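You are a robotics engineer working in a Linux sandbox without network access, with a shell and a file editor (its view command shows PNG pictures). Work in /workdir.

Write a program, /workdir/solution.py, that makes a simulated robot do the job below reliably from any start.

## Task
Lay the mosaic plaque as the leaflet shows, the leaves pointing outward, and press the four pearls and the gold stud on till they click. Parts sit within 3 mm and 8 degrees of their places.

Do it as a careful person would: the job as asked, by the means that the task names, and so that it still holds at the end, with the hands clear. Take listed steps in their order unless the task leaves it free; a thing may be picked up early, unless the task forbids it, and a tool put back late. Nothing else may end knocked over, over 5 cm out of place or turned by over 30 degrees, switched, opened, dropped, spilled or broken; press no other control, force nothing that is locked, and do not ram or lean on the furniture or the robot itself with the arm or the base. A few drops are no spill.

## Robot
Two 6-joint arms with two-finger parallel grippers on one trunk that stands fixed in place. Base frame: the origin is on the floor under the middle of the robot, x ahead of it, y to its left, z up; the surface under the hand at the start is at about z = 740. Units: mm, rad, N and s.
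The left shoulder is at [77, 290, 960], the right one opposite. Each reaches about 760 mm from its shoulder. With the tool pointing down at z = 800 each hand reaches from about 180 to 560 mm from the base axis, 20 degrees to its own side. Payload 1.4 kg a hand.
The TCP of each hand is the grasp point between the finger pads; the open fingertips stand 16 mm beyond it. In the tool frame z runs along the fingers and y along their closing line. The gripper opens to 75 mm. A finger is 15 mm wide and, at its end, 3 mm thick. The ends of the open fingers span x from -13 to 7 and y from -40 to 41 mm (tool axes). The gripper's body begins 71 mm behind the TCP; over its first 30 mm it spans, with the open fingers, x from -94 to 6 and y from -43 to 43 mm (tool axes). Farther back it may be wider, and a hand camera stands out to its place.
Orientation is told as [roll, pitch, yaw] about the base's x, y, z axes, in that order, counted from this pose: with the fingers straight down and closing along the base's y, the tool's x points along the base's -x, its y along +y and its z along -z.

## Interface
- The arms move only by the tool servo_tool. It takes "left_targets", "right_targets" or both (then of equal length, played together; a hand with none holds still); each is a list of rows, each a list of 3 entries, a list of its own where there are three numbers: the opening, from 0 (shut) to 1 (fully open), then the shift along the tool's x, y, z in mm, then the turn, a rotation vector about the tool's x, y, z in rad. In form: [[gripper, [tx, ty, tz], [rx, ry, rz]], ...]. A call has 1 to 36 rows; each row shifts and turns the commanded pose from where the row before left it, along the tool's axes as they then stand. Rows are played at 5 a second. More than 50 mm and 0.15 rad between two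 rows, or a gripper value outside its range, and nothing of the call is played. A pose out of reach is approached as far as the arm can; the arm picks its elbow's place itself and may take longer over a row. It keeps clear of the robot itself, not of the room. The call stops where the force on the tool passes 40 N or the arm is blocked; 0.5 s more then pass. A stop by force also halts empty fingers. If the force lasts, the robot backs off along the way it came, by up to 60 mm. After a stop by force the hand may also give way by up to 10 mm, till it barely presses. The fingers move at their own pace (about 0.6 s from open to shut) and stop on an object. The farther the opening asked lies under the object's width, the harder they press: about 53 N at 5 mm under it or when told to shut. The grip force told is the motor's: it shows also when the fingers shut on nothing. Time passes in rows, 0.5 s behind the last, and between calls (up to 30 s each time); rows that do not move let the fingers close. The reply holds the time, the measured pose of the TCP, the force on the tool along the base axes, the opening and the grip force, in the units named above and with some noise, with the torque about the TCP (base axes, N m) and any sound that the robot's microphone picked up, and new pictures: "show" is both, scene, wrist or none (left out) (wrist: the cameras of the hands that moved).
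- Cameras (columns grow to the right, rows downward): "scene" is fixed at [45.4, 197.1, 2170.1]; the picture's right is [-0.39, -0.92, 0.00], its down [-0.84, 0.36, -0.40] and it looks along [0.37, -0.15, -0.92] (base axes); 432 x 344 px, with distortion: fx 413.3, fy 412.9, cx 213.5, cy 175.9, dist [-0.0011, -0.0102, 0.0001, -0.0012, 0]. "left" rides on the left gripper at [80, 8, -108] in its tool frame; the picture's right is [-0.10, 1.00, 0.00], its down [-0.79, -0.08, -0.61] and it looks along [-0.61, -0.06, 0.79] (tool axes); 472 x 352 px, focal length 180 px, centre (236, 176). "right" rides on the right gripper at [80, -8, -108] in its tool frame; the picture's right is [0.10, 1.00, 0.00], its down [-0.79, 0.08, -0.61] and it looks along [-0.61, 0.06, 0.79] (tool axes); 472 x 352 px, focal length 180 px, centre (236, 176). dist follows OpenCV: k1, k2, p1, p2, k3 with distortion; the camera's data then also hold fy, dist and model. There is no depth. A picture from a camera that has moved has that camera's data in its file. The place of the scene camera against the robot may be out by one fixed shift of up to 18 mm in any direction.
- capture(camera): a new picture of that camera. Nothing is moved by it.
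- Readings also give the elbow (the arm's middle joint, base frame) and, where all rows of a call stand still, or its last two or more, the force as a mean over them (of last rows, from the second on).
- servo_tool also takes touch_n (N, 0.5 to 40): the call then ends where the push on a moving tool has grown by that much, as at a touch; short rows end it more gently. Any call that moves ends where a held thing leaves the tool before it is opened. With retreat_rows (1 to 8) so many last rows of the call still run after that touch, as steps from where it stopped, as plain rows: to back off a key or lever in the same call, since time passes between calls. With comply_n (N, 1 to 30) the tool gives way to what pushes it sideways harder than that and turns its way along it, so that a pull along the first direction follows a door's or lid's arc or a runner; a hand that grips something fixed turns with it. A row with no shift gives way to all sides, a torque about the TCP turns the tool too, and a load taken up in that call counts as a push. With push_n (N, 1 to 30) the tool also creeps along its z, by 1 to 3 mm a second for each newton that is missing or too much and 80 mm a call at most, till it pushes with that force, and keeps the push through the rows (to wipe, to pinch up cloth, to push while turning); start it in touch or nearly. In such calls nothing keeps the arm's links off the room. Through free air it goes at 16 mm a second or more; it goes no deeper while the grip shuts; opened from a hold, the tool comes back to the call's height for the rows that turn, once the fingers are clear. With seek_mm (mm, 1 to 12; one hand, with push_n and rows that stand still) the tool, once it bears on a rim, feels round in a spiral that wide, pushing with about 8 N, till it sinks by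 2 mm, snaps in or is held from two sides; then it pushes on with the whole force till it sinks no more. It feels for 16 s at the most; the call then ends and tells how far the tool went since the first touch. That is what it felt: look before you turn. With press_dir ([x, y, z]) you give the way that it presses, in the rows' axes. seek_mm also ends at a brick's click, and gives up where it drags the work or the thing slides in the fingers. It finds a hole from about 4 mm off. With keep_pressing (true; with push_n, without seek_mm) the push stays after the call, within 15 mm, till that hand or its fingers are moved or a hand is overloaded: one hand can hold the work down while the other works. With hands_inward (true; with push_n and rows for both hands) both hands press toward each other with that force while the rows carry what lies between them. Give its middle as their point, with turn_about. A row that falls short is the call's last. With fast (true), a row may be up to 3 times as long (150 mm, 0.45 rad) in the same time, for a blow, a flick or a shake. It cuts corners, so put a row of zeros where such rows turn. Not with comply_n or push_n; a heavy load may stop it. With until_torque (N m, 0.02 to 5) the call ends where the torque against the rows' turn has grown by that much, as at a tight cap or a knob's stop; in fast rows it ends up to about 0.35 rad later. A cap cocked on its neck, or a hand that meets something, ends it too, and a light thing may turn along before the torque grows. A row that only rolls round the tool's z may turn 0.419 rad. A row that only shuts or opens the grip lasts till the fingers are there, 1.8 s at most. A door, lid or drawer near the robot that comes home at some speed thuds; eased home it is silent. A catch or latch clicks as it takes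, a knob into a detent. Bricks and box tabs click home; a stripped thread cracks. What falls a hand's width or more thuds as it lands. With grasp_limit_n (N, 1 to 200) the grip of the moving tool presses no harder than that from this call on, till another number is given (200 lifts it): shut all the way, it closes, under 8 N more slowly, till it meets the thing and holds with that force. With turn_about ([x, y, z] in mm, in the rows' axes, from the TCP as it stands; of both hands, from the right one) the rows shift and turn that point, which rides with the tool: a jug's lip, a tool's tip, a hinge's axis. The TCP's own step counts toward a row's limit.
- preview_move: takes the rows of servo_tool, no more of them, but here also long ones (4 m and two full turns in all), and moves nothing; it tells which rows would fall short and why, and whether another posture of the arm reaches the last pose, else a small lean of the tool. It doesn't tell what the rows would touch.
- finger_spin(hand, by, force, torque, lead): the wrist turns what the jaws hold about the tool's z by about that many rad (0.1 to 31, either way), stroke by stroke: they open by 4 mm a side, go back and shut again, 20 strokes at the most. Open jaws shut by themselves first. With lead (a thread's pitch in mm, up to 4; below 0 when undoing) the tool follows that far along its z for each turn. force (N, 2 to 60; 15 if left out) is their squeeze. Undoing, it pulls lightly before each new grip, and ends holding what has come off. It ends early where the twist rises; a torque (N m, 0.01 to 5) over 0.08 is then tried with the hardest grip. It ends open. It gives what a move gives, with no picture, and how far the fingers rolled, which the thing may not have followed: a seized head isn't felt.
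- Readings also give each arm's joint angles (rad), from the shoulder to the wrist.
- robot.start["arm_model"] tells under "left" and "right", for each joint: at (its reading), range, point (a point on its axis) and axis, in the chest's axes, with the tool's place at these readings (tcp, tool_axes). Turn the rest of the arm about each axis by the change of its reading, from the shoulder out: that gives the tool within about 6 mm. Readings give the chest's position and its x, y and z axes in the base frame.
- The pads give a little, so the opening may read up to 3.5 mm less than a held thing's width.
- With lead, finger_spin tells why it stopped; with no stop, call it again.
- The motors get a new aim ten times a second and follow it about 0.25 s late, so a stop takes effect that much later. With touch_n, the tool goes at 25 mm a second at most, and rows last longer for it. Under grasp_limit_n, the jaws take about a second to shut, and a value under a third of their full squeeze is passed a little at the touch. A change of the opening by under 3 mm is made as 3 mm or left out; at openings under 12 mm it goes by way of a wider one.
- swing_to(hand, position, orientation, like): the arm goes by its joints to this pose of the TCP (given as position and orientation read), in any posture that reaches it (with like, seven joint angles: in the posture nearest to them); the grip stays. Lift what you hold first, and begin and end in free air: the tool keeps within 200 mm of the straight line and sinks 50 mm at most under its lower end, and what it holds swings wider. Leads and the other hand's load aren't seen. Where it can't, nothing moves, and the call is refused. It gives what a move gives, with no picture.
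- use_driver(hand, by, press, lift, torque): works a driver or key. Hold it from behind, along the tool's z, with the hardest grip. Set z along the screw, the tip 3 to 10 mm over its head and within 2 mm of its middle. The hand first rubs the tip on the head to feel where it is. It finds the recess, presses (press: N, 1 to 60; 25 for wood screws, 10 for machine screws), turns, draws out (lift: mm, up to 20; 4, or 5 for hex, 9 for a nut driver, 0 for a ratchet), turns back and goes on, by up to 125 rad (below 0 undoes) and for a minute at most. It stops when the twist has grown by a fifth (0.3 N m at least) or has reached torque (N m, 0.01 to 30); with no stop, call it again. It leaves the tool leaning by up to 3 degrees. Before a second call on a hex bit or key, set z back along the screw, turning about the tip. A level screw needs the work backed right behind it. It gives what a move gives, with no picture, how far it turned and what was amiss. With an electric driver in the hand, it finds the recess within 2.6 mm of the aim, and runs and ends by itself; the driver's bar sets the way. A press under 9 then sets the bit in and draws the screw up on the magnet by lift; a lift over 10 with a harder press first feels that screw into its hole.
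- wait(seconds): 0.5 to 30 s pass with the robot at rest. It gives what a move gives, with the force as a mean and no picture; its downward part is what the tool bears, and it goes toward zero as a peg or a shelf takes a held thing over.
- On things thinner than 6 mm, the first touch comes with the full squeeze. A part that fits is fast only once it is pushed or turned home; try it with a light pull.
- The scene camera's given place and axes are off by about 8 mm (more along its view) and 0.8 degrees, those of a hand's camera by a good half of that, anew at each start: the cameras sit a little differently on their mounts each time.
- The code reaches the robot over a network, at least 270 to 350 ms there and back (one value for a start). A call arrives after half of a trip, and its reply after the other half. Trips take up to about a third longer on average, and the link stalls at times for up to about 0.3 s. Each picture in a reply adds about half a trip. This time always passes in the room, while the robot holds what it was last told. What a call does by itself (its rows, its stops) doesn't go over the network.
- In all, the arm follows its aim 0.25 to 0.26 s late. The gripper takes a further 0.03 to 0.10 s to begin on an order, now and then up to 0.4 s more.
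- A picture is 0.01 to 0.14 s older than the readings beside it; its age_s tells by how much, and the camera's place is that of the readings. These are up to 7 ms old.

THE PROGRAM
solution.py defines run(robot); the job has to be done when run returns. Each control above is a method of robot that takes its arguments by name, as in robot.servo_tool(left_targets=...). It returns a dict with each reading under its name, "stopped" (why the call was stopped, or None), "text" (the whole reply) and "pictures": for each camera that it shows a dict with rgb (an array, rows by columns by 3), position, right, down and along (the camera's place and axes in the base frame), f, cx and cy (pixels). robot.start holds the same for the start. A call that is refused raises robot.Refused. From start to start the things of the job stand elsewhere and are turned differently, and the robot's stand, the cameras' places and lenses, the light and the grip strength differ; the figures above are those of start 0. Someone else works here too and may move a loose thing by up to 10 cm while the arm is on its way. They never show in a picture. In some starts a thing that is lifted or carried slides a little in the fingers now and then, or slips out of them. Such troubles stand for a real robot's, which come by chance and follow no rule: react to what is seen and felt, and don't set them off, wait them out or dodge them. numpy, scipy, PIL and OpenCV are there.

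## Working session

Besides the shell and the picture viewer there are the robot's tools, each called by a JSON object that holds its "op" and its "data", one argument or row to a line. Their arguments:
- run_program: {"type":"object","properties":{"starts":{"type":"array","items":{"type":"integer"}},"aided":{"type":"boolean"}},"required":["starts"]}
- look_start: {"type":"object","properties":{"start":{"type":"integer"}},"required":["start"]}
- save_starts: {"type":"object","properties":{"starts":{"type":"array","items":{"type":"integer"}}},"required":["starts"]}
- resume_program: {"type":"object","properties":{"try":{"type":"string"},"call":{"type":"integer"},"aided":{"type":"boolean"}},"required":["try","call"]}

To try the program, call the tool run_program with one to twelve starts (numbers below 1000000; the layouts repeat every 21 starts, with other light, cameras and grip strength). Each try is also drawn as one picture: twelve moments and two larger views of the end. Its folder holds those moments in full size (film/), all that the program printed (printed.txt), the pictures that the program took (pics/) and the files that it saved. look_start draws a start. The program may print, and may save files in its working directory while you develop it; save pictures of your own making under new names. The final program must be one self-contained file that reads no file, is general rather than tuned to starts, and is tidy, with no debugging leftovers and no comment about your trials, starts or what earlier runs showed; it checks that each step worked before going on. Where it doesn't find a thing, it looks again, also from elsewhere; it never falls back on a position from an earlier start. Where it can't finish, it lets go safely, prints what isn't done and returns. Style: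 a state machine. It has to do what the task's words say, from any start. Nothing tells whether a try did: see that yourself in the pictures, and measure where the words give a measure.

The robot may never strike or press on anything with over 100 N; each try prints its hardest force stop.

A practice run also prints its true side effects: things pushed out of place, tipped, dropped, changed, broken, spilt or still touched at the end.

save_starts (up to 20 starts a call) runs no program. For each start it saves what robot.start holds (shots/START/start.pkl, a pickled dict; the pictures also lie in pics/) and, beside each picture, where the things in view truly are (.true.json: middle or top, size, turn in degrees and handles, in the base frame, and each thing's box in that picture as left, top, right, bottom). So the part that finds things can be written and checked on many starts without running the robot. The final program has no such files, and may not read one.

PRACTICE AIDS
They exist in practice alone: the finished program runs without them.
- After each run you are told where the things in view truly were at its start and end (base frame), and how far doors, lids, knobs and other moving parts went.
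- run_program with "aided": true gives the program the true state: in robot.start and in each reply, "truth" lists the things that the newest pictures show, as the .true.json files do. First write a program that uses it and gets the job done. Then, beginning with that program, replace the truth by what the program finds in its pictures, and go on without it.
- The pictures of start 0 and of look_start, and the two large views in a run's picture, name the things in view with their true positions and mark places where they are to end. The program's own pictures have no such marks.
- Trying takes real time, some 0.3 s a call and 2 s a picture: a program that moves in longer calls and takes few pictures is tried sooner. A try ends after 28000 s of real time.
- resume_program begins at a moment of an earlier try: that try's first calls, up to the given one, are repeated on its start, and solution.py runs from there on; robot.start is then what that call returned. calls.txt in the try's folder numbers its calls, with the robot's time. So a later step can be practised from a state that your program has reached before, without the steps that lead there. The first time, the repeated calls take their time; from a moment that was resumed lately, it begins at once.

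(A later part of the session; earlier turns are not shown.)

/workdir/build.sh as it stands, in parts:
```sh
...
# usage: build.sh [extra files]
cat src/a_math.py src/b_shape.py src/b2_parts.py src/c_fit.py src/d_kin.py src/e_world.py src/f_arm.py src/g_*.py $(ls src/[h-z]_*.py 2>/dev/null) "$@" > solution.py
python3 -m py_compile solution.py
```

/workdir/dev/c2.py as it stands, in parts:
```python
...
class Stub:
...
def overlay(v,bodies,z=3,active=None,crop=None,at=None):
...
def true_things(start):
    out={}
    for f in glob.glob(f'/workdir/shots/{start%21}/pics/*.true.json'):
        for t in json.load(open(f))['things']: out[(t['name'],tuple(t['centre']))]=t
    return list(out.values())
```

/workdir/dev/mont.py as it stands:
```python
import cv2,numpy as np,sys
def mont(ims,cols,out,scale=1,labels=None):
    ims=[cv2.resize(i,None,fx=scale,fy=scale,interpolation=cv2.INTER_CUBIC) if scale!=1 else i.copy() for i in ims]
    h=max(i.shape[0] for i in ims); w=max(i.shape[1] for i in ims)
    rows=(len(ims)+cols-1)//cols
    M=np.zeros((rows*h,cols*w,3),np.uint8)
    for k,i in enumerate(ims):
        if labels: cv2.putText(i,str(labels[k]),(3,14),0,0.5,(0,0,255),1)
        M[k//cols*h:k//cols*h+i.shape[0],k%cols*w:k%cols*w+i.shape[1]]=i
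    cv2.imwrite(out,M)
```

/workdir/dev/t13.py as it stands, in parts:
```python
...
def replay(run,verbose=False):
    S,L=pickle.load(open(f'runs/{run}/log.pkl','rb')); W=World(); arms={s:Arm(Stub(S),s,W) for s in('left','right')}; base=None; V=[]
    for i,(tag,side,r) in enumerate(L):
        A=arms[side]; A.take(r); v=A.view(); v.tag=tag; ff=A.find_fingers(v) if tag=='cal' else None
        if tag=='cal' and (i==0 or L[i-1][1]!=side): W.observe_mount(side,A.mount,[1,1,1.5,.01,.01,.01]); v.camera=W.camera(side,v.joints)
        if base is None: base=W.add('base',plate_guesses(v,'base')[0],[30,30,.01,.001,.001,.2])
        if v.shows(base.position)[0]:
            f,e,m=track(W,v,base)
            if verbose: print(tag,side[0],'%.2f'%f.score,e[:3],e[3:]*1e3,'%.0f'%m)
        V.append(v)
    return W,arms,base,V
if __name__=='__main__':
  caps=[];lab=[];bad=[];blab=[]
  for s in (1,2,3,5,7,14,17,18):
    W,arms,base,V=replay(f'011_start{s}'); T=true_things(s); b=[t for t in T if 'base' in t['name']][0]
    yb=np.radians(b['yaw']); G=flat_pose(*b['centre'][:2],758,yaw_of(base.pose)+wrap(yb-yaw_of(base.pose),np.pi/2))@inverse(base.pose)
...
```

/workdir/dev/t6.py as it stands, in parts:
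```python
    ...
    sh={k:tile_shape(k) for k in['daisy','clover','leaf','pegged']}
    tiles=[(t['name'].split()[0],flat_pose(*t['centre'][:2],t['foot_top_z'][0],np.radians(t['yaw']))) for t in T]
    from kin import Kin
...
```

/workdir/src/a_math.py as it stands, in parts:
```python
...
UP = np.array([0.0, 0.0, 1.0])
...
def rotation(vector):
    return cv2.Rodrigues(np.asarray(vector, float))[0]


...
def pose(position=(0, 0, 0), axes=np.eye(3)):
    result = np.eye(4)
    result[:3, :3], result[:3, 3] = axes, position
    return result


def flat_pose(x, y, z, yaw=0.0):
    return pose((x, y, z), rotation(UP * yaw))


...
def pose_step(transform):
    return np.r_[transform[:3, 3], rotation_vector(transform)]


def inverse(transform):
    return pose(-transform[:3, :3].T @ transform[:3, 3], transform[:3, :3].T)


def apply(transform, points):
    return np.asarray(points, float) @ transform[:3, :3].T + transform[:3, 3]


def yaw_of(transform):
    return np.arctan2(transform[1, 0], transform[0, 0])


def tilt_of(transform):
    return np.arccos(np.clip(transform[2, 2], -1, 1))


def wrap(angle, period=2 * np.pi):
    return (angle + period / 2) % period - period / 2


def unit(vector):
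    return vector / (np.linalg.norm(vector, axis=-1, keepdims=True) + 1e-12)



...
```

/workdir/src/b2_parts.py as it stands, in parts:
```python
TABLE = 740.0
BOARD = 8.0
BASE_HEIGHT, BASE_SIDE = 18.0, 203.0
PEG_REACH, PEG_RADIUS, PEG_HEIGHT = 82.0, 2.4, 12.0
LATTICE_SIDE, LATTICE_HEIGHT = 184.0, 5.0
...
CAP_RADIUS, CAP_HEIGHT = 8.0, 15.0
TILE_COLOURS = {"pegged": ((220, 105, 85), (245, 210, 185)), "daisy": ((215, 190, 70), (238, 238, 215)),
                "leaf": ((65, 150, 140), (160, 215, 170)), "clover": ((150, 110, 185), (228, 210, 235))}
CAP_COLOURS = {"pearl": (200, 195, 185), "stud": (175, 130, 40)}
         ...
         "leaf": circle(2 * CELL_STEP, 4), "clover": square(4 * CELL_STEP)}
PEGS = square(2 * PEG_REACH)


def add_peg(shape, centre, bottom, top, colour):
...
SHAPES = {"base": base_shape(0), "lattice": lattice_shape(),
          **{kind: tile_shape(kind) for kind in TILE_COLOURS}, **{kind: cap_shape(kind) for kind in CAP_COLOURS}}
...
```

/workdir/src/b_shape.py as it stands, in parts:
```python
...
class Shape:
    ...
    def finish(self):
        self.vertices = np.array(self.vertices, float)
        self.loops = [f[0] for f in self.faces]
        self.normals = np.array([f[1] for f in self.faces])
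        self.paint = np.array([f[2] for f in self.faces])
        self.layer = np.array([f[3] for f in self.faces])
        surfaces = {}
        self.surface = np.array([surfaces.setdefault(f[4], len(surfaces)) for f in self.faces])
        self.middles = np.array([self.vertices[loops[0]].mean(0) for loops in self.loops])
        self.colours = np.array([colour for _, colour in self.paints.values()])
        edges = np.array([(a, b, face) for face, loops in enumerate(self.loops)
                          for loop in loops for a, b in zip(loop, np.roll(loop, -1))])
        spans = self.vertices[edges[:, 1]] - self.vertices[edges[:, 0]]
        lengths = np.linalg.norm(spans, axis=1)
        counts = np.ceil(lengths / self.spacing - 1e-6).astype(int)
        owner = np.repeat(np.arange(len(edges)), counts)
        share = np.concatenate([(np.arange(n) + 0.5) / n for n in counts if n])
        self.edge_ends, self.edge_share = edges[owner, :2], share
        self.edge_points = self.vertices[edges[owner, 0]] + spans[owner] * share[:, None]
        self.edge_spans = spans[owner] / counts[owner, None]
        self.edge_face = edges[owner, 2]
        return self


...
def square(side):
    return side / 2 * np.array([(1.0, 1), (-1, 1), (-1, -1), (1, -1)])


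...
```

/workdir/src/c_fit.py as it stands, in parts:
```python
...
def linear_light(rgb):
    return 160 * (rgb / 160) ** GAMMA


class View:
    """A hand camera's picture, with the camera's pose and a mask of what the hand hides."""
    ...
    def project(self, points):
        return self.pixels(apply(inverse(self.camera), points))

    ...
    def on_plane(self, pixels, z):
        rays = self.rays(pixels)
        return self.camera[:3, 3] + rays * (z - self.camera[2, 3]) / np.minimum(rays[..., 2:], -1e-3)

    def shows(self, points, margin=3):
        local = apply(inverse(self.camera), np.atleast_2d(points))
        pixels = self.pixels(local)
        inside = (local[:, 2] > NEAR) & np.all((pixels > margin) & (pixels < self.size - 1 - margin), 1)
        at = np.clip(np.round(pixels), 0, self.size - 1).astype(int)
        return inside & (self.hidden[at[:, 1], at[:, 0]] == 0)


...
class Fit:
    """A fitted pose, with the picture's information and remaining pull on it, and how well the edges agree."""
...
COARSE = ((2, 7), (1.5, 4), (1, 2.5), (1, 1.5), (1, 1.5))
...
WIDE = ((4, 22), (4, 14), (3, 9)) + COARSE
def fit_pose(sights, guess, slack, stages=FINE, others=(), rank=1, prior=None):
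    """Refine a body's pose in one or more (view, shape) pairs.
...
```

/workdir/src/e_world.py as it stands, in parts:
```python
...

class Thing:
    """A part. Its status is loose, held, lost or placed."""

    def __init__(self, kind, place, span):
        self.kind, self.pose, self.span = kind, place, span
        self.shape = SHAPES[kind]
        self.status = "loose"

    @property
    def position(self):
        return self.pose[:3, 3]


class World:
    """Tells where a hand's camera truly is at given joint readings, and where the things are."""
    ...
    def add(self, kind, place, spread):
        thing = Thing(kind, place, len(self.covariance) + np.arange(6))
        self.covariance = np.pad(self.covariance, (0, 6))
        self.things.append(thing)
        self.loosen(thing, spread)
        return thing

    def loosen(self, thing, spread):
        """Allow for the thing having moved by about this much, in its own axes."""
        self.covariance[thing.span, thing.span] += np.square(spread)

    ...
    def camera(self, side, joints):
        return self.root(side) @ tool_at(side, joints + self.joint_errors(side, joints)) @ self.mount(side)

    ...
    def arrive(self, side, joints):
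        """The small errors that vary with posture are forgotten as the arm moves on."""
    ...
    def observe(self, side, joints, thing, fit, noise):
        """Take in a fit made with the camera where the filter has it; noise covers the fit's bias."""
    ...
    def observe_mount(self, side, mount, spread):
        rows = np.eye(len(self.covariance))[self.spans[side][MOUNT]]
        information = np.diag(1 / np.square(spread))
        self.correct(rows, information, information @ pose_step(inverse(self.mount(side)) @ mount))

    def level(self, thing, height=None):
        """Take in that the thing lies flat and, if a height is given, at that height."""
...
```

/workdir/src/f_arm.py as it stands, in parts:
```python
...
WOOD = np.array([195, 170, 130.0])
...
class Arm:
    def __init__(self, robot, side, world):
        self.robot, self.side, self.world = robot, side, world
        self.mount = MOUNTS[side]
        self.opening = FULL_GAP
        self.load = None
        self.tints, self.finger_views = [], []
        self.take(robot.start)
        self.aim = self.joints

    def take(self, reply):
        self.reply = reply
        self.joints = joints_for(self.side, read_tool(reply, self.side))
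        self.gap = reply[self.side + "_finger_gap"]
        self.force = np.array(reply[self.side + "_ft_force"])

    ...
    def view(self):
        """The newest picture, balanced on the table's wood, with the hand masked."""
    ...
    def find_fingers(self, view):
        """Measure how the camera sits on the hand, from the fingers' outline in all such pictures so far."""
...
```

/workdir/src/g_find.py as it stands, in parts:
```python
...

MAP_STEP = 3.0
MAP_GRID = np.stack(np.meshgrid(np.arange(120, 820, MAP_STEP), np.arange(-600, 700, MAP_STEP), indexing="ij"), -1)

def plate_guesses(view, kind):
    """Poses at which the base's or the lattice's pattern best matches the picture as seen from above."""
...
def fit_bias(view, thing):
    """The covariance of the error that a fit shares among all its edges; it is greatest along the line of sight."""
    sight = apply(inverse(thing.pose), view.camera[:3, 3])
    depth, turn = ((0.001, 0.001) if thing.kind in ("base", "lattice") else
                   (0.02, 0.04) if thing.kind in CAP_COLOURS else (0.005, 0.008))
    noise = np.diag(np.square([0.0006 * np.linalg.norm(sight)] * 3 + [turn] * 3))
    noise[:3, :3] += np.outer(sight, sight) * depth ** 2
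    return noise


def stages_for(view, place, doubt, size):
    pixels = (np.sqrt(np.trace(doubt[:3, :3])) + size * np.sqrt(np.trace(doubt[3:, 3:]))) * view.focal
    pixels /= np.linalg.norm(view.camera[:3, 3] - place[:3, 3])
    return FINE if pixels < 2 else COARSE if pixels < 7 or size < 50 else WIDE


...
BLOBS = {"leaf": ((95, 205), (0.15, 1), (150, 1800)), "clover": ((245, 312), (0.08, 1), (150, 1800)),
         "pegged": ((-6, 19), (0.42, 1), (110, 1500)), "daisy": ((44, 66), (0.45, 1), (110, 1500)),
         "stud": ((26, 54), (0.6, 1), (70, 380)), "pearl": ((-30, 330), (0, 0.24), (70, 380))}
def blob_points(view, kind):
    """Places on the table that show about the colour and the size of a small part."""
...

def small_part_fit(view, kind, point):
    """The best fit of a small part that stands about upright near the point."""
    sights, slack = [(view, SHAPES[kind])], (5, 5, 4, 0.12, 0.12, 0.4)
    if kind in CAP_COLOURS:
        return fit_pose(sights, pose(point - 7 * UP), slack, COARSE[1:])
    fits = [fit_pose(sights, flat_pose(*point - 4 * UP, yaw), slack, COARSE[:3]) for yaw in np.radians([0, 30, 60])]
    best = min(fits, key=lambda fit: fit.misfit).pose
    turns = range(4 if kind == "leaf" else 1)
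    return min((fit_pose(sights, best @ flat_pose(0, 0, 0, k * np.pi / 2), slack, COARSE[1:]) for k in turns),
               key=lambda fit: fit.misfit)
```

View /workdir/v/a.png

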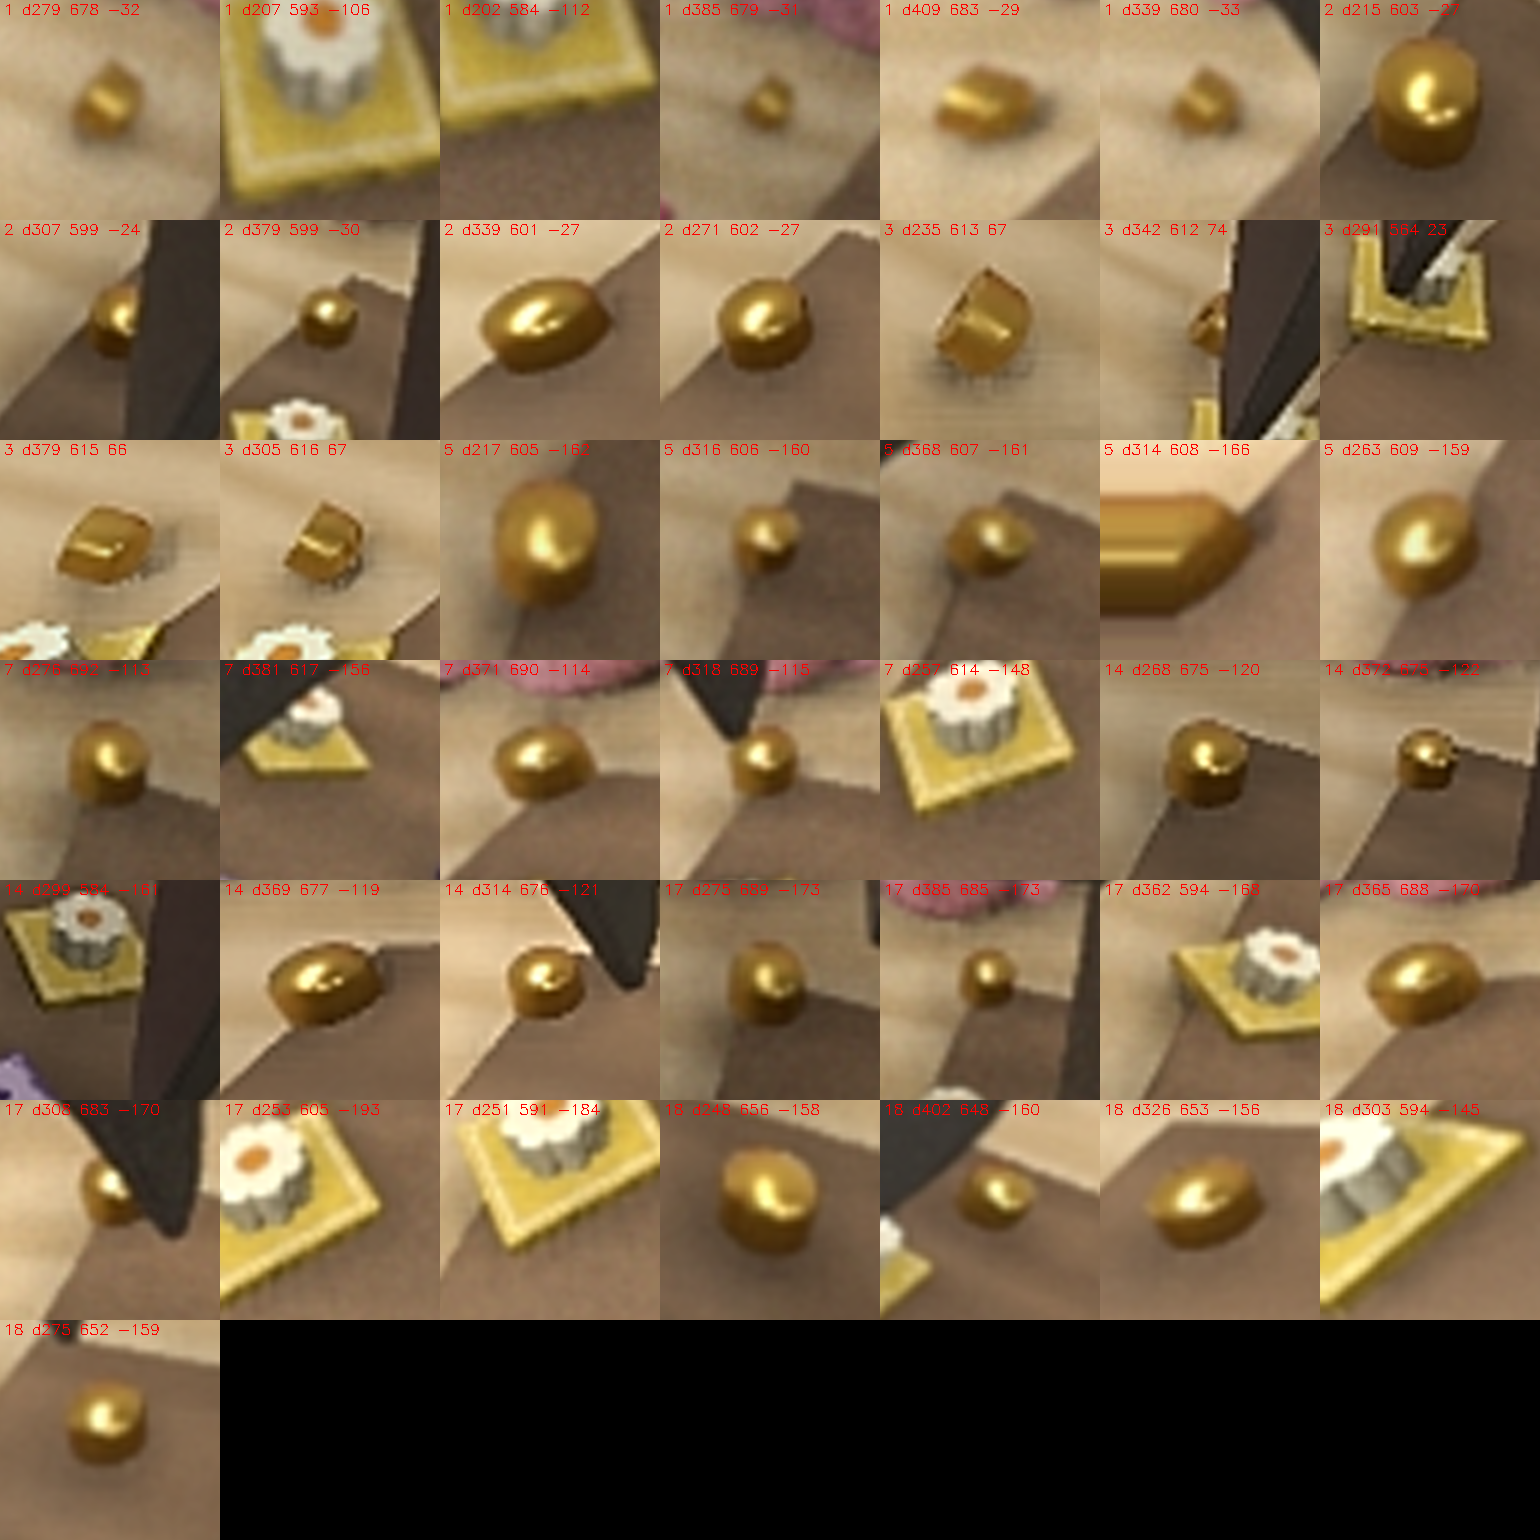

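```bash
cd /workdir && python3 - <<'EOF'
import re
def sub(f,a,b,n=1):
    s=open(f).read(); assert a in s,(f,a); open(f,'w').write(s.replace(a,b,n))
# world: things
sub('src/e_world.py','''class Thing:
    """A part. Its status is loose, held, lost or placed."""

    def __init__(self, kind, place, span):
        self.kind, self.pose, self.span = kind, place, span
        self.shape = SHAPES[kind]
        self.status = "loose"
''','''class Thing:
    """A part whose pose the filter follows."""

    def __init__(self, kind, place, span=None):
        self.kind, self.pose, self.span = kind, place, span
        self.shape = SHAPES[kind]
        self.placed = self.levelled = False
        self.trust, self.last_view = 1, None
''')
sub('src/e_world.py','''    def loosen(self, thing, spread):''','''    def remove(self, thing):
        self.things.remove(thing)
        self.covariance = np.delete(np.delete(self.covariance, thing.span, 0), thing.span, 1)
        for other in self.things:
            other.span = other.span - 6 * (other.span > thing.span)

    def find(self, kind):
        return next((thing for thing in self.things if thing.kind == kind), None)

    def height_doubt(self, thing):
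        up = thing.pose[2, :3]
        return np.sqrt(up @ self.covariance[np.ix_(thing.span[:3], thing.span[:3])] @ up)

    def loosen(self, thing, spread):''')
sub('src/b2_parts.py','''PEGS = square(2 * PEG_REACH)
''','''PEGS = square(2 * PEG_REACH)
PLATES = ("base", "lattice")
''')
sub('src/b_shape.py','''        self.loops = [f[0] for f in self.faces]
''','''        self.middle = (self.vertices.min(0) + self.vertices.max(0)) / 2
        self.radius = np.linalg.norm(self.vertices - self.middle, axis=1).max()
        self.loops = [f[0] for f in self.faces]
''')
EOF
cat > dev/t15.py <<'EOF'
from t13 import *
# lattice guesses and cap candidates on the survey views
ims=[];lab=[]
for s in (1,2,3,5,7,14,17,18):
    W,arms,base,V=replay(f'011_start{s}')
    out=[]
    for v in V:
        if v.arm.side!='left': continue
        g=plate_guesses(v,'lattice'); r=[]
        for p in g:
            f=fit_pose([(v,SHAPES['lattice'])],p,(8,8,3,.02,.02,.06),COARSE); r.append('%.2f/%d'%(f.score,f.count))
        out.append(' '.join(r))
        if v.tag=='survey':
            for p in blob_points(v,'pearl'):
                d=np.linalg.norm(v.camera[:3,3]-p)
                f=small_part_fit(v,'pearl',p)
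                if d<215 and f.score>.6: ims.append(overlay(v,[],5,crop=150,at=p)); lab.append('%d %.2f z%.0f'%(s,f.score,f.pose[2,3]))
    print(s,out)
mont(ims[:60],10,'v/a.png',1,lab)
EOF
python3 dev/t15.py
```

```text
1 ['0.99/448 0.61/274 0.44/197', '0.99/445 0.47/211 0.47/212', '', '', '0.97/422 0.22/101', '0.90/401 0.49/221 0.47/211', '0.98/421 0.42/182 0.31/133', '0.97/398', '0.96/419 0.27/121 0.47/207']
2 ['1.00/451 0.49/220 0.41/183', '0.99/442 0.45/203 0.43/192', '', '0.95/398', '0.95/429 0.48/217 0.28/128', '0.86/387 0.47/214 0.50/227', '0.97/429 0.57/254 0.58/253', '0.98/427 0.27/119 0.40/174', '0.97/436 0.38/171 0.43/195']
3 ['0.97/425', '0.96/427 0.44/199 0.49/218', '', '0.97/437 0.48/217 0.43/192', '0.99/445 0.49/222 0.51/228', '0.88/397 0.48/214 0.44/197', '0.93/411 0.62/269 0.31/139', '0.98/426 0.61/266 0.32/141', '0.98/442 0.53/237 0.35/155']
5 ['0.99/447 0.55/247 0.49/220', '0.98/441 0.53/240 0.47/214', '', '', '', '0.91/409 0.45/204 0.51/229', '0.96/424 0.64/279 0.35/158', '0.94/420 0.68/307 0.33/146', '0.98/436 0.48/213 0.38/170']
7 ['1.00/448 0.68/304 0.53/237', '0.99/442 0.42/190 0.43/193', '', '', '0.93/415 0.27/120', '0.91/409 0.48/214 0.45/204', '0.98/419 0.58/248 0.77/326', '0.97/423 0.33/149', '0.98/439 0.33/147 0.43/189']
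14 ['1.00/449 0.60/270 0.63/286', '0.98/443 0.46/208 0.47/209', '', '', '0.99/415', '0.91/408 0.52/230 0.54/242', '0.94/402 0.40/171 0.30/130', '0.99/427 0.27/121 0.42/186', '0.97/426 0.57/248 0.24/107']
17 ['0.99/447 0.50/225 0.43/196', '0.98/444 0.44/198 0.53/239', '', '', '', '0.90/403 0.46/205 0.49/221', '0.90/393 0.74/317 0.32/140', '0.98/431 0.65/290 0.33/145', '0.98/435 0.59/256 0.28/125']
18 ['0.98/441 0.64/287 0.47/211', '0.96/432 0.43/192 0.47/210', '', '', '0.88/395 0.43/193 0.27/124', '0.94/420 0.49/222 0.70/317', '0.96/413 0.69/298 0.68/293', '0.90/392 0.33/146', '0.95/418 0.31/141 0.46/200']
```

View /workdir/v/a.png

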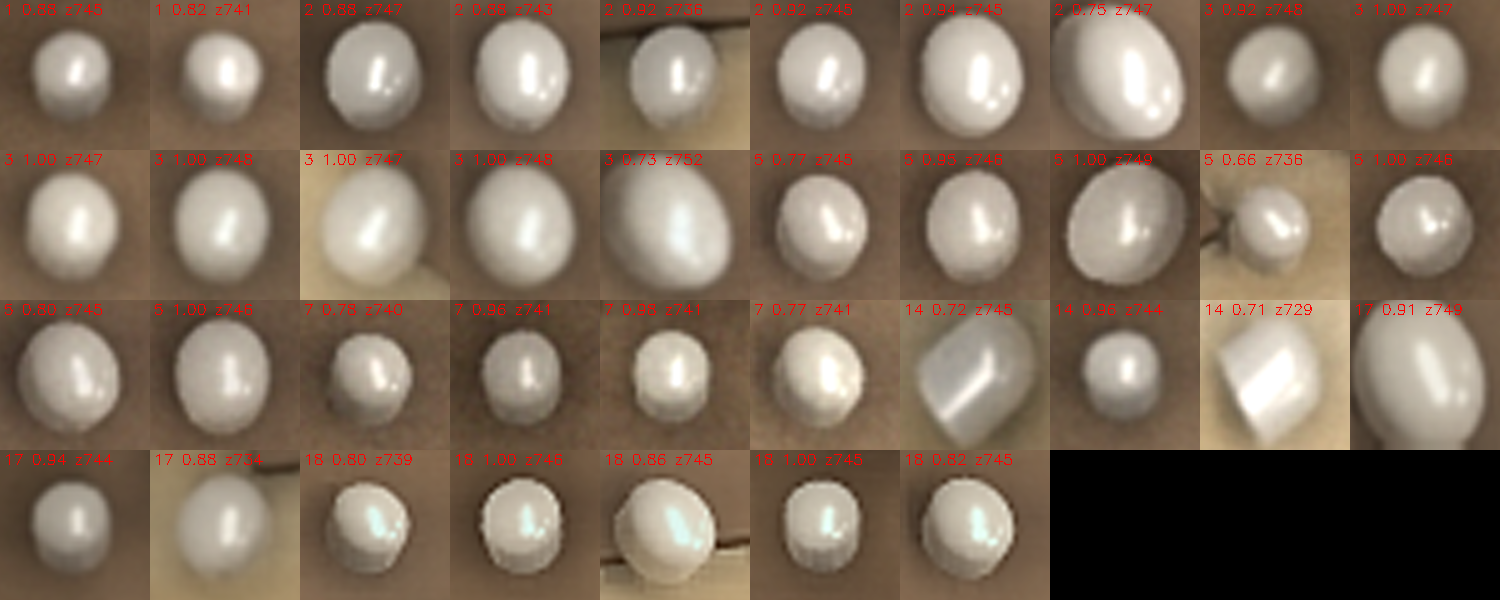

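```bash
cd /workdir && python3 - <<'EOF'
s=open('src/g_find.py').read()
i=s.index('def small_part_fit')
s=s[:i]+'''def lying_pose(centre, heading):
    """A cap on its side, its dome pointing along the heading."""
    return flat_pose(*centre, heading) @ pose(axes=rotation((0, np.pi / 2, 0))) @ pose(-CAP_HEIGHT / 2 * UP)


def cap_fit(view, kind, centre, others=(), leeway=4):
    """The best fit of a cap whose middle is near the given point, upright or on its side."""
    sights, slack = [(view, SHAPES[kind])], (leeway, leeway, leeway, 0.25, 0.25, 0.01)
    upright = fit_pose(sights, pose(centre - CAP_HEIGHT / 2 * UP), slack, COARSE[1:], others)
    centre = apply(upright.pose, CAP_HEIGHT / 2 * UP) if upright.score > 0.4 else centre
    if upright.misfit < 0.12:
        return upright
    lying = min((fit_pose(sights, lying_pose(centre, k * np.pi / 4), slack, COARSE[2:], others) for k in range(8)),
                key=lambda fit: fit.misfit)
    return lying if lying.misfit < upright.misfit - 0.03 else upright


def tile_fit(view, kind, centre, others=()):
    """The best fit of a tile that stands about upright near the given point."""
    sights, slack = [(view, SHAPES[kind])], (5, 5, 4, 0.15, 0.15, 0.4)
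    fits = [fit_pose(sights, flat_pose(*centre - 4 * UP, yaw), slack, COARSE[:3], others) for yaw in np.radians([0, 30, 60])]
    best = min(fits, key=lambda fit: fit.misfit).pose
    turns = range(4 if kind == "leaf" else 1)
    return min((fit_pose(sights, best @ flat_pose(0, 0, 0, k * np.pi / 2), slack, COARSE[1:], others) for k in turns),
               key=lambda fit: fit.misfit)


def plate_fit(view, kind, others=()):
    fits = [fit_pose([(view, SHAPES[kind])], guess, (15, 15, 15, 0.05, 0.05, 0.08), WIDE[2:], others)
            for guess in plate_guesses(view, kind)]
    return max(fits, key=lambda fit: fit.score, default=Fit(np.eye(4)))
'''
s=s.replace('''((0.001, 0.001) if thing.kind in ("base", "lattice") else''','''((0.001, 0.001) if thing.kind in PLATES else''')
open('src/g_find.py','w').write(s)
EOF
cat > src/h_scout.py <<'EOF'


GROUND_STEP = 2.0
GROUND_ORIGIN = np.array([100.0, -620])
GROUND = np.stack(np.meshgrid(np.arange(360), np.arange(660), indexing="ij"), -1) * GROUND_STEP + GROUND_ORIGIN


def ground_cells(points):
    cells = np.round((points[..., :2] - GROUND_ORIGIN) / GROUND_STEP).astype(int)
    return np.clip(cells[..., 0], 0, GROUND.shape[0] - 1), np.clip(cells[..., 1], 0, GROUND.shape[1] - 1)


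def middle_of(thing):
    return apply(thing.pose, thing.shape.middle)


def distance_to(view, thing):
    return np.linalg.norm(middle_of(thing) - view.camera[:3, 3])


def share_shown(view, thing):
    return view.shows(apply(thing.pose, thing.shape.edge_points[::7])).mean()


class Scout:
    """Keeps the world up to date from each picture: follows known parts and adds new ones."""

    def __init__(self, world):
        self.world = world
        self.laid = []
        self.bare = np.zeros(GROUND.shape[:2], bool)

    def parts(self):
        """The followed things, and the small parts that are laid on them."""
        return self.world.things + [Thing(kind, carrier.pose @ offset) for kind, carrier, offset in self.laid]

    def surroundings(self, view, thing):
        """The bodies that may overlap the thing in the picture."""
        def cone(part):
            return unit(middle_of(part) - view.camera[:3, 3]), np.arcsin(min(part.shape.radius / distance_to(view, part), 1))

        sight, spread = cone(thing)
        parts = [(part, 1) for part in self.parts() if part is not thing]
        if view.arm.load and view.arm.load is not thing:
            view.arm.load.pose = view.camera @ inverse(view.arm.mount) @ view.arm.load.grip
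            parts.append((view.arm.load, 2))
        return [(part.shape, part.pose, rank) for part, rank in parts
                if np.arccos(min(cone(part)[0] @ sight, 1)) < spread + cone(part)[1]]

    def study(self, view, focus=None):
        things = sorted(self.world.things, key=lambda t: (t.kind not in PLATES, t is not focus, distance_to(view, t)))
        followed = 0
        for thing in things:
            plate, shown = thing.kind in PLATES, share_shown(view, thing)
            if shown < (0.15 if plate else 0.3 if thing is focus else 0.9) or distance_to(view, thing) > (500 if plate else 330):
                continue
            if self.follow(view, thing):
                followed += 1
            elif plate:
                self.relocate(view, thing)
            elif not thing.placed:
                thing.trust -= 2
                if thing.trust < 0:
                    self.world.remove(thing)
            if followed >= 6 and not plate:
                break
        self.discover(view)
        self.map_ground(view)

    def follow(self, view, thing, guess=None):
        """Fit the thing where it is expected, and take the fit in if it is sound."""
        doubt = self.world.doubt(view.arm.side, view.joints, thing.pose, thing)
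        slack = 4 * doubt + np.diag(np.square([0.5] * 3 + [0.5 / thing.shape.radius] * 3))
        stages = stages_for(view, thing.pose, doubt, thing.shape.radius)
        fit = fit_pose([(view, thing.shape)], thing.pose if guess is None else guess, slack, stages,
                       self.surroundings(view, thing), prior=thing.pose)
        moved = pose_step(inverse(thing.pose) @ fit.pose)
        noise = fit_bias(view, thing)
        sound = fit.score > LEAST_SCORE[thing.kind] and fit.count > LEAST_EDGES[thing.kind]
        if not sound or moved @ np.linalg.solve(doubt + noise, moved) > 40:
            return False
        self.world.observe(view.arm.side, view.joints, thing, fit, noise)
        thing.trust, thing.last_view = min(thing.trust + 1, 3), view
        self.rest(thing)
        view.camera = self.world.camera(view.arm.side, view.joints)
        return True

    def rest(self, thing):
        """A small part that is seen to lie flat lies either on the table or on a board."""
        if thing.kind in PLATES or thing.levelled or thing.placed or self.world.height_doubt(thing) > 1.6:
            return
        if tilt_of(thing.pose) < (0.2 if thing.kind in CAP_COLOURS else 0.09):
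            for height in (TABLE, TABLE + BOARD):
                if abs(thing.position[2] - height) < 2.8:
                    self.world.level(thing, height)
                    thing.levelled = True

    def relocate(self, view, plate):
        """Look for a plate that is not where it was expected."""
        lattice = self.world.find("lattice")
        stacked = lattice is not None and lattice.placed
        fit = plate_fit(view, "lattice" if stacked else plate.kind)
        if fit.score < (0.6 if self.laid else 0.8) or fit.count < 150:
            return
        guess = fit.pose @ flat_pose(0, 0, 0, np.round((yaw_of(plate.pose) - yaw_of(fit.pose)) / (np.pi / 2)) * np.pi / 2)
        if self.follow(view, plate, guess):
            return
        shift = flat_pose(*guess[:2, 3], plate.position[2], yaw_of(guess)) @ inverse(flat_pose(*plate.position, yaw_of(plate.pose)))
        for thing in self.world.things:
            if thing is plate or stacked and (thing.placed or thing.kind == "base"):
                thing.pose = shift @ thing.pose
                self.world.loosen(thing, (8, 8, 0, 0, 0, 0.06))
        self.follow(view, plate)

    def discover(self, view):
        for kind in PLATES:
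            if not self.world.find(kind) and not (view.arm.load and view.arm.load.kind == kind):
                fit = plate_fit(view, kind)
                if fit.score > 0.85 and fit.count > 250:
                    height = TABLE + BASE_HEIGHT + 2 * (kind == "lattice")
                    spread = (30, 30, 0.01, 0.001, 0.001, 0.2) if kind == "base" else (30, 30, 3, 0.02, 0.02, 0.2)
                    self.adopt(view, kind, flat_pose(*fit.pose[:2, 3], height, yaw_of(fit.pose)), spread, fit.pose)
        if not view.arm.calibrated:
            return
        for kind in BLOBS:
            for point in blob_points(view, kind):
                if self.explained(view, point):
                    continue
                others = self.surroundings(view, Thing(kind, pose(point)))
                fit = (cap_fit if kind in CAP_COLOURS else tile_fit)(view, kind, point, others)
                found = Thing(kind, fit.pose)
                if (fit.score > LEAST_SCORE[kind] + 0.08 and fit.count > 1.5 * LEAST_EDGES[kind]
                        and share_shown(view, found) > 0.9 and distance_to(view, found) < 310):
                    turn = 0.5 if kind in CAP_COLOURS else 0.2
                    self.adopt(view, kind, fit.pose, (8, 8, 8, turn, turn, 0.2))

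    def adopt(self, view, kind, place, spread, guess=None):
        thing = self.world.add(kind, place, spread)
        thing.trust = 0
        if not self.follow(view, thing, guess):
            self.world.remove(thing)

    def explained(self, view, point):
        """Whether a known part stands on the line of sight to the point."""
        sight = unit(point - view.camera[:3, 3])
        for part in self.parts() + [view.arm.load] * bool(view.arm.load):
            if part.kind == "lattice" and np.abs(apply(inverse(part.pose), view.on_plane(
                    view.project(point), part.position[2]))[:2]).max() < LATTICE_SIDE / 2 + 4:
                return True
            if part.kind not in PLATES and np.linalg.norm(np.cross(
                    middle_of(part) - view.camera[:3, 3], sight)) < 0.75 * part.shape.radius:
                return True
        return False

    def map_ground(self, view):
        """Note where the bare table has been seen."""
        if not view.arm.calibrated:
            return
        near = np.linalg.norm(GROUND - view.camera[:2, 3], axis=2) < 240
        points = np.c_[GROUND[near], np.full(near.sum(), TABLE)]
        shown = view.shows(points)
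        column, row = np.round(view.project(points[shown])).astype(int).T
        colour = cv2.GaussianBlur(view.rgb, (0, 0), 1.0)[row, column] / WOOD
        shown[shown] = (np.ptp(colour, axis=1) < 0.12 * colour.mean(1)) & (colour.mean(1) > 0.72)
        self.bare[near] |= shown

    def heights(self, without=None):
        """A map of how high the things on the table stand; what is not bare table counts as a board."""
        bare = cv2.morphologyEx(self.bare.astype(np.uint8), cv2.MORPH_CLOSE, np.ones((3, 3), np.uint8))
        heights = np.where(bare, TABLE, TABLE + BOARD).astype(np.float32)
        tops = []
        for part in self.parts():
            if part is not without:
                points = apply(part.pose, part.shape.vertices)
                for face in np.flatnonzero(part.shape.normals @ part.pose[2, :3] > 0.3):
                    outline = points[part.shape.loops[face][0]]
                    tops.append((outline[:, 2].max(), (outline[:, 1::-1] - GROUND_ORIGIN[::-1]) / GROUND_STEP))
        for top, outline in sorted(tops, key=lambda entry: entry[0]):
            cv2.fillPoly(heights, [np.round(outline * 8).astype(np.int32)], float(top), shift=3)
        return heights
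EOF
python3 - <<'EOF'
f='/workdir/src/g_find.py'
s=open(f).read()
s=s.replace('''MAP_STEP = 3.0
''','''LEAST_SCORE = {**dict.fromkeys(SHAPES, 0.7), "pearl": 0.62, "stud": 0.5}
LEAST_EDGES = {**dict.fromkeys(PLATES, 50), **dict.fromkeys(TILE_COLOURS, 30), **dict.fromkeys(CAP_COLOURS, 9)}
MAP_STEP = 3.0
''')
open(f,'w').write(s)
f='/workdir/src/f_arm.py'
s=open(f).read()
s=s.replace('''        self.load = None
''','''        self.load = None
        self.calibrated = False
''')
open(f,'w').write(s)
EOF
cat > dev/t16.py <<'EOF'
from c2 import *
def replay(run):
    S,L=pickle.load(open(f'runs/{run}/log.pkl','rb')); W=World(); arms={s:Arm(Stub(S),s,W) for s in('left','right')}; sc=Scout(W); V=[]
    for i,(tag,side,r) in enumerate(L):
        A=arms[side]; A.take(r); v=A.view(); v.tag=tag
        if tag=='cal':
            A.find_fingers(v)
            if i==0 or L[i-1][1]!=side: W.observe_mount(side,A.mount,[1,1,1.5,.01,.01,.01]); v.camera=W.camera(side,v.joints)
        else: A.calibrated=True
        t0=time.time(); sc.study(v); v.dt=time.time()-t0; V.append(v)
    return W,arms,sc,V
if __name__=='__main__':
  ims=[]
  for s in (1,2,3,5,7,14,17,18):
    W,arms,sc,V=replay(f'011_start{s}')
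    print(s,'%.1fs'%np.mean([v.dt for v in V]),' '.join('%s%d(%.0f,%d°%s)'%(t.kind[:2],t.trust,t.position[2]-740,np.degrees(tilt_of(t.pose)),'L'*t.levelled) for t in sorted(W.things,key=lambda t:t.kind)))
    H=sc.heights(); ims.append(cv2.applyColorMap(np.clip((H[::-1,::-1]-738)*6,0,255).astype(np.uint8),cv2.COLORMAP_JET))
  mont(ims,3,'v/a.png',.8)
EOF
python3 dev/t16.py
```

```text
1 0.3s ba3(18,0°) cl3(8,0°L) cl2(8,0°L) cl3(8,0°L) cl1(-0,0°L) da3(8,0°L) da2(8,0°L) da3(8,0°L) da1(8,18°) la3(21,0°) le3(8,0°L) le2(-0,0°L) le2(8,0°L) le1(5,1°) pe1(8,0°L) pe3(8,0°L) pe2(8,0°L) pe1(-1,1°) pe1(-5,74°) pe3(8,0°L) st1(12,20°)
2 0.4s ba3(18,0°) cl2(1,0°L) cl1(0,0°L) cl2(0,0°L) da1(8,0°L) da2(4,1°) da2(0,0°L) da1(4,1°) la3(21,0°) le0(3,0°) le2(3,17°) le1(2,0°) le1(-0,0°L) pe3(8,0°L) pe3(8,0°L) pe2(8,0°L) pe2(0,0°L) st0(13,80°) st1(15,13°)
3 0.5s ba3(18,0°) cl3(8,0°L) cl1(-0,0°L) cl1(5,16°) cl2(8,0°L) da1(8,0°L) da2(8,0°L) da1(8,0°L) la3(20,0°) le3(8,0°L) le1(6,1°) le2(8,0°L) pe3(8,22°) pe2(8,0°L) pe1(6,4°) pe2(8,25°) pe1(17,45°) pe2(10,22°) pe1(8,0°L) st1(13,82°)
5 0.5s ba3(18,0°) cl2(5,1°) cl2(8,0°L) cl2(8,0°L) cl1(8,0°L) da2(8,0°L) da1(8,0°L) da2(8,0°L) la3(20,0°) le3(4,15°) le3(6,0°) le2(8,0°L) pe0(6,26°) pe0(-1,17°) pe2(8,0°L) pe1(29,126°) st1(24,3°)
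7 0.5s ba3(18,0°) cl1(4,2°) cl1(-0,0°L) cl2(8,0°L) cl1(8,0°L) da3(8,0°L) da3(8,0°L) da1(-0,0°L) da1(8,0°L) la3(20,0°) le3(8,0°L) le3(8,0°L) le1(-0,0°L) le2(8,0°L) pe3(8,0°L) pe2(8,0°L) pe3(8,0°L) pe2(8,0°L) pe2(8,0°L) st1(7,89°)
14 0.5s ba3(18,0°) cl3(8,0°L) cl3(8,0°L) cl1(4,15°) da3(8,0°L) da3(8,0°L) da1(0,0°L) da2(8,0°L) la3(21,0°) le3(8,0°L) le3(8,0°L) le2(8,0°L) le1(8,0°L) pe0(8,0°L) pe3(8,0°L) pe1(2,7°) pe2(8,0°L) st1(22,137°)
17 0.5s ba3(18,0°) cl3(8,0°L) cl3(8,0°L) cl1(8,0°L) da3(8,0°L) da2(8,0°L) da1(6,14°) da2(8,0°L) la3(20,0°) le3(8,0°L) le3(8,0°L) le2(8,0°L) le1(8,0°L) pe3(8,0°L) pe3(8,0°L) pe3(9,33°) pe2(-0,11°) pe2(8,0°L)
18 0.5s ba3(18,0°) cl3(8,0°L) cl2(8,0°L) cl1(-3,0°) cl1(-0,0°L) da3(8,0°L) da3(8,0°L) da3(8,0°L) da2(8,0°L) la3(20,0°) le3(8,0°L) le3(8,0°L) le1(8,0°L) pe3(8,0°L) pe3(8,0°L) pe2(8,0°L) pe2(8,0°L) pe1(6,63°) pe2(8,0°L) st1(-12,70°)
```

View /workdir/v/a.png

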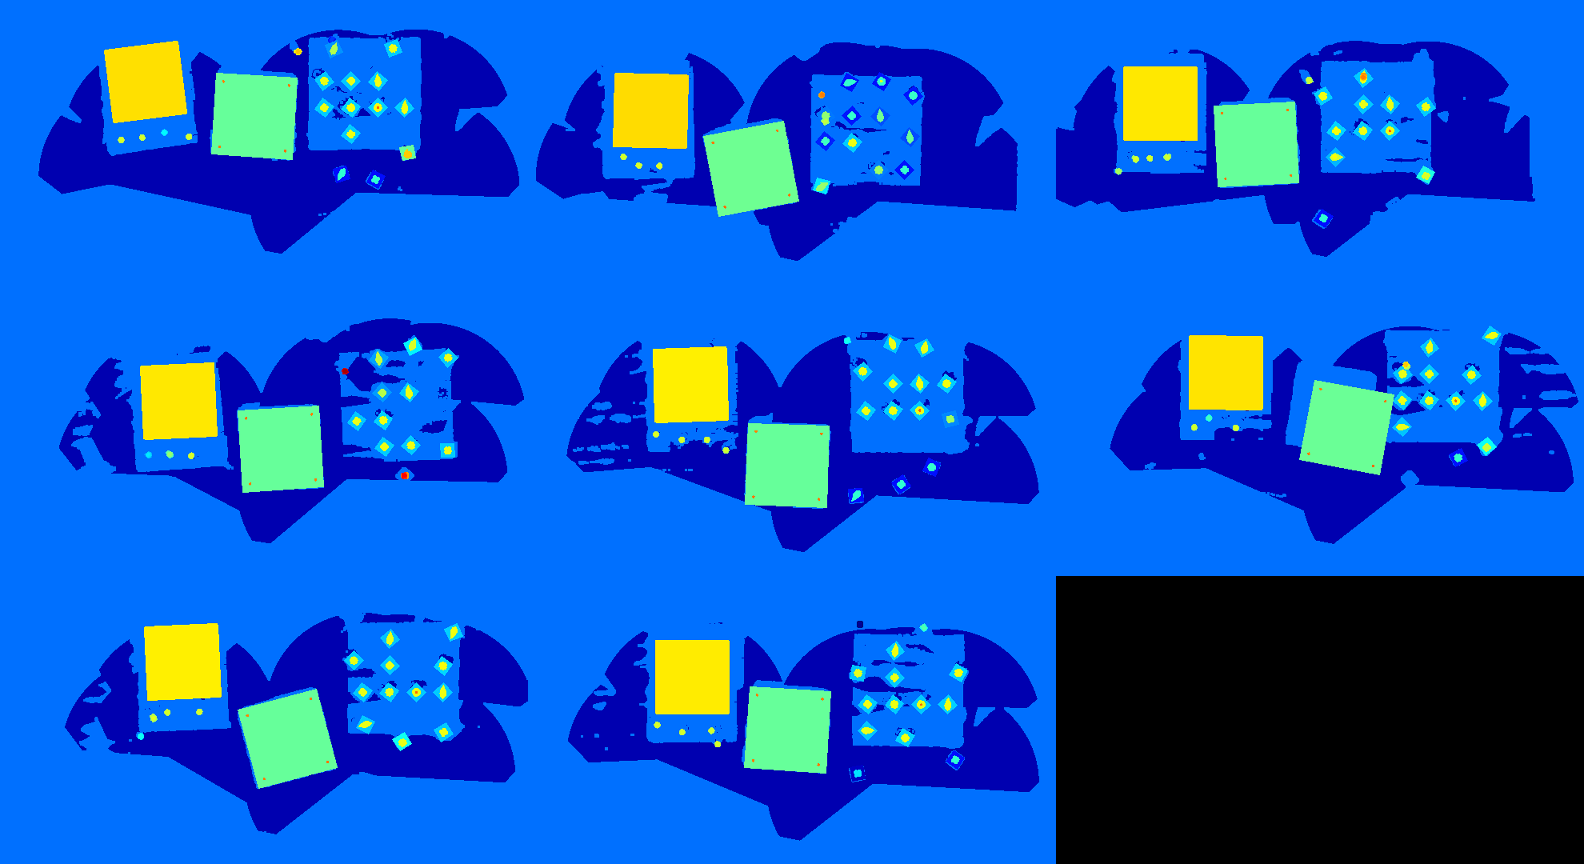

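```bash
cd /workdir && cat > dev/t17.py <<'EOF'
from t16 import *
import t16,c2
out={}
for s in (1,2,3,5,7,14,17,18):
    T=true_things(s); b=[t for t in T if 'base' in t['name']][0]
    def rest(self,thing):
        if thing.kind not in TILE_COLOURS or thing.levelled: return
        base=self.world.find('base'); G=flat_pose(*b['centre'][:2],758,yaw_of(base.pose)+wrap(np.radians(b['yaw'])-yaw_of(base.pose),np.pi/2))@inverse(base.pose)
        c=apply(G,thing.position); t=min(T,key=lambda t:np.linalg.norm(c[:2]-t['centre'][:2]))
        if t['tilt']==0 and thing.kind in t['name']: self.world.level(thing,t['foot_top_z'][0]); thing.levelled=True
    Scout.rest=rest
    W,arms,sc,V=replay(f'011_start{s}')
    for v in V:
        W.arrive(v.arm.side,v.joints); v.camera=W.camera(v.arm.side,v.joints); sc.study(v)
    for v in V: v.side=v.arm.side; del v.arm
    out[s]=([dict(v.__dict__) for v in V],[(t.kind,t.pose,t.levelled) for t in W.things])
pickle.dump(out,open('dev/survey.pkl','wb'))
EOF
python3 dev/t17.py && cat > dev/t18.py <<'EOF'
from c2 import *
import c2
D=pickle.load(open('dev/survey.pkl','rb'))
def views(s):
    for d in D[s][0]:
        v=View.__new__(View); v.__dict__.update(d); yield v
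for gamma,blur in [(2.2,.9),(2.2,.6),(2.2,1.2),(1.5,.9),(1.5,.6),(1,.9),(1,.6)]:
    c2.GAMMA,c2.BLUR=gamma,blur; row=''
    for s in D:
        E=[]
        for v in views(s):
            if v.side!='right' or v.tag!='survey': continue
            v.light=linear_light(v.rgb)
            for k,P,lev in D[s][1]:
                t=Thing(k,P)
                if lev and k in TILE_COLOURS and share_shown(v,t)>.99 and distance_to(v,t)<270:
                    f=fit_pose([(v,t.shape)],P,(10,10,10,.2,.2,.2)); E.append([np.linalg.norm(f.pose[:3,3]-v.camera[:3,3])/np.linalg.norm(P[:3,3]-v.camera[:3,3])-1,f.misfit])
        E=np.array(E)*100; row+=' | %+.1f±%.1f m%.1f'%(E[:,0].mean(),E[:,0].std(),E[:,1].mean())
    print(gamma,blur,row)
EOF
python3 dev/t18.py
```

```text
2.2 0.9  | +0.6±0.7 m14.7 | +0.6±0.8 m17.9 | +0.7±0.8 m26.8 | +0.2±0.9 m13.3 | +0.4±1.1 m14.1 | +0.8±0.8 m19.2 | +0.5±0.8 m14.0 | +0.6±0.8 m12.9
2.2 0.6  | +0.4±0.7 m16.9 | +0.5±0.6 m15.1 | +0.8±0.7 m22.0 | +0.0±0.7 m14.6 | +0.3±0.9 m12.7 | +0.7±0.7 m16.4 | +0.4±0.7 m13.3 | +0.3±0.7 m13.0
2.2 1.2  | +0.7±0.9 m15.7 | +0.7±1.0 m23.3 | +0.7±0.8 m32.4 | +0.5±1.2 m16.2 | +0.5±1.4 m19.3 | +0.9±1.1 m24.8 | +0.5±1.0 m18.7 | +0.7±1.2 m16.8
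1.5 0.9  | +0.2±0.7 m15.0 | +0.3±0.7 m16.9 | +0.5±0.7 m25.4 | -0.1±0.8 m13.1 | +0.2±1.0 m13.9 | +0.5±0.8 m18.4 | +0.2±0.8 m13.9 | +0.3±0.9 m13.5
1.5 0.6  | +0.1±0.6 m17.6 | +0.3±0.6 m14.9 | +0.7±0.8 m21.7 | -0.2±0.7 m14.9 | +0.1±0.9 m13.1 | +0.4±0.7 m15.7 | +0.2±0.8 m13.5 | +0.2±0.7 m13.9
1 0.9  | -0.2±0.8 m17.2 | +0.0±0.7 m17.1 | +0.3±0.6 m25.3 | -0.4±0.9 m14.7 | -0.1±1.1 m14.7 | +0.3±0.7 m18.1 | -0.1±0.9 m15.2 | +0.0±1.0 m15.1
1 0.6  | -0.2±0.7 m19.6 | +0.1±0.6 m15.2 | +0.4±0.6 m22.0 | -0.4±0.8 m16.1 | -0.1±1.0 m14.4 | +0.3±0.7 m16.2 | +0.0±0.8 m14.8 | +0.1±0.7 m15.6
```

```bash
cd /workdir && cat > dev/t19.py <<'EOF'
from c2 import *
D=pickle.load(open('dev/survey.pkl','rb'))
ims=[]
for s in D:
    for k in (6,-3,-5):
        d=D[s][0][k]; rgb=cv2.GaussianBlur(d['rgb'],(0,0),1.2)[:230]+1
        r,g,b=np.moveaxis(rgb,2,0)
        f=np.log(g*g/(r*b))   # hue-like
        sat=np.log(r/b)
        ims.append(rgb[::-1,::-1,::-1].clip(0,255).astype(np.uint8))
        ims.append(cv2.applyColorMap(np.clip((f[::-1,::-1]+.1)/.3*255,0,255).astype(np.uint8),cv2.COLORMAP_JET))
mont(ims,6,'v/a.png',.55)
EOF
python3 dev/t19.py
```

```text
(no output)
```

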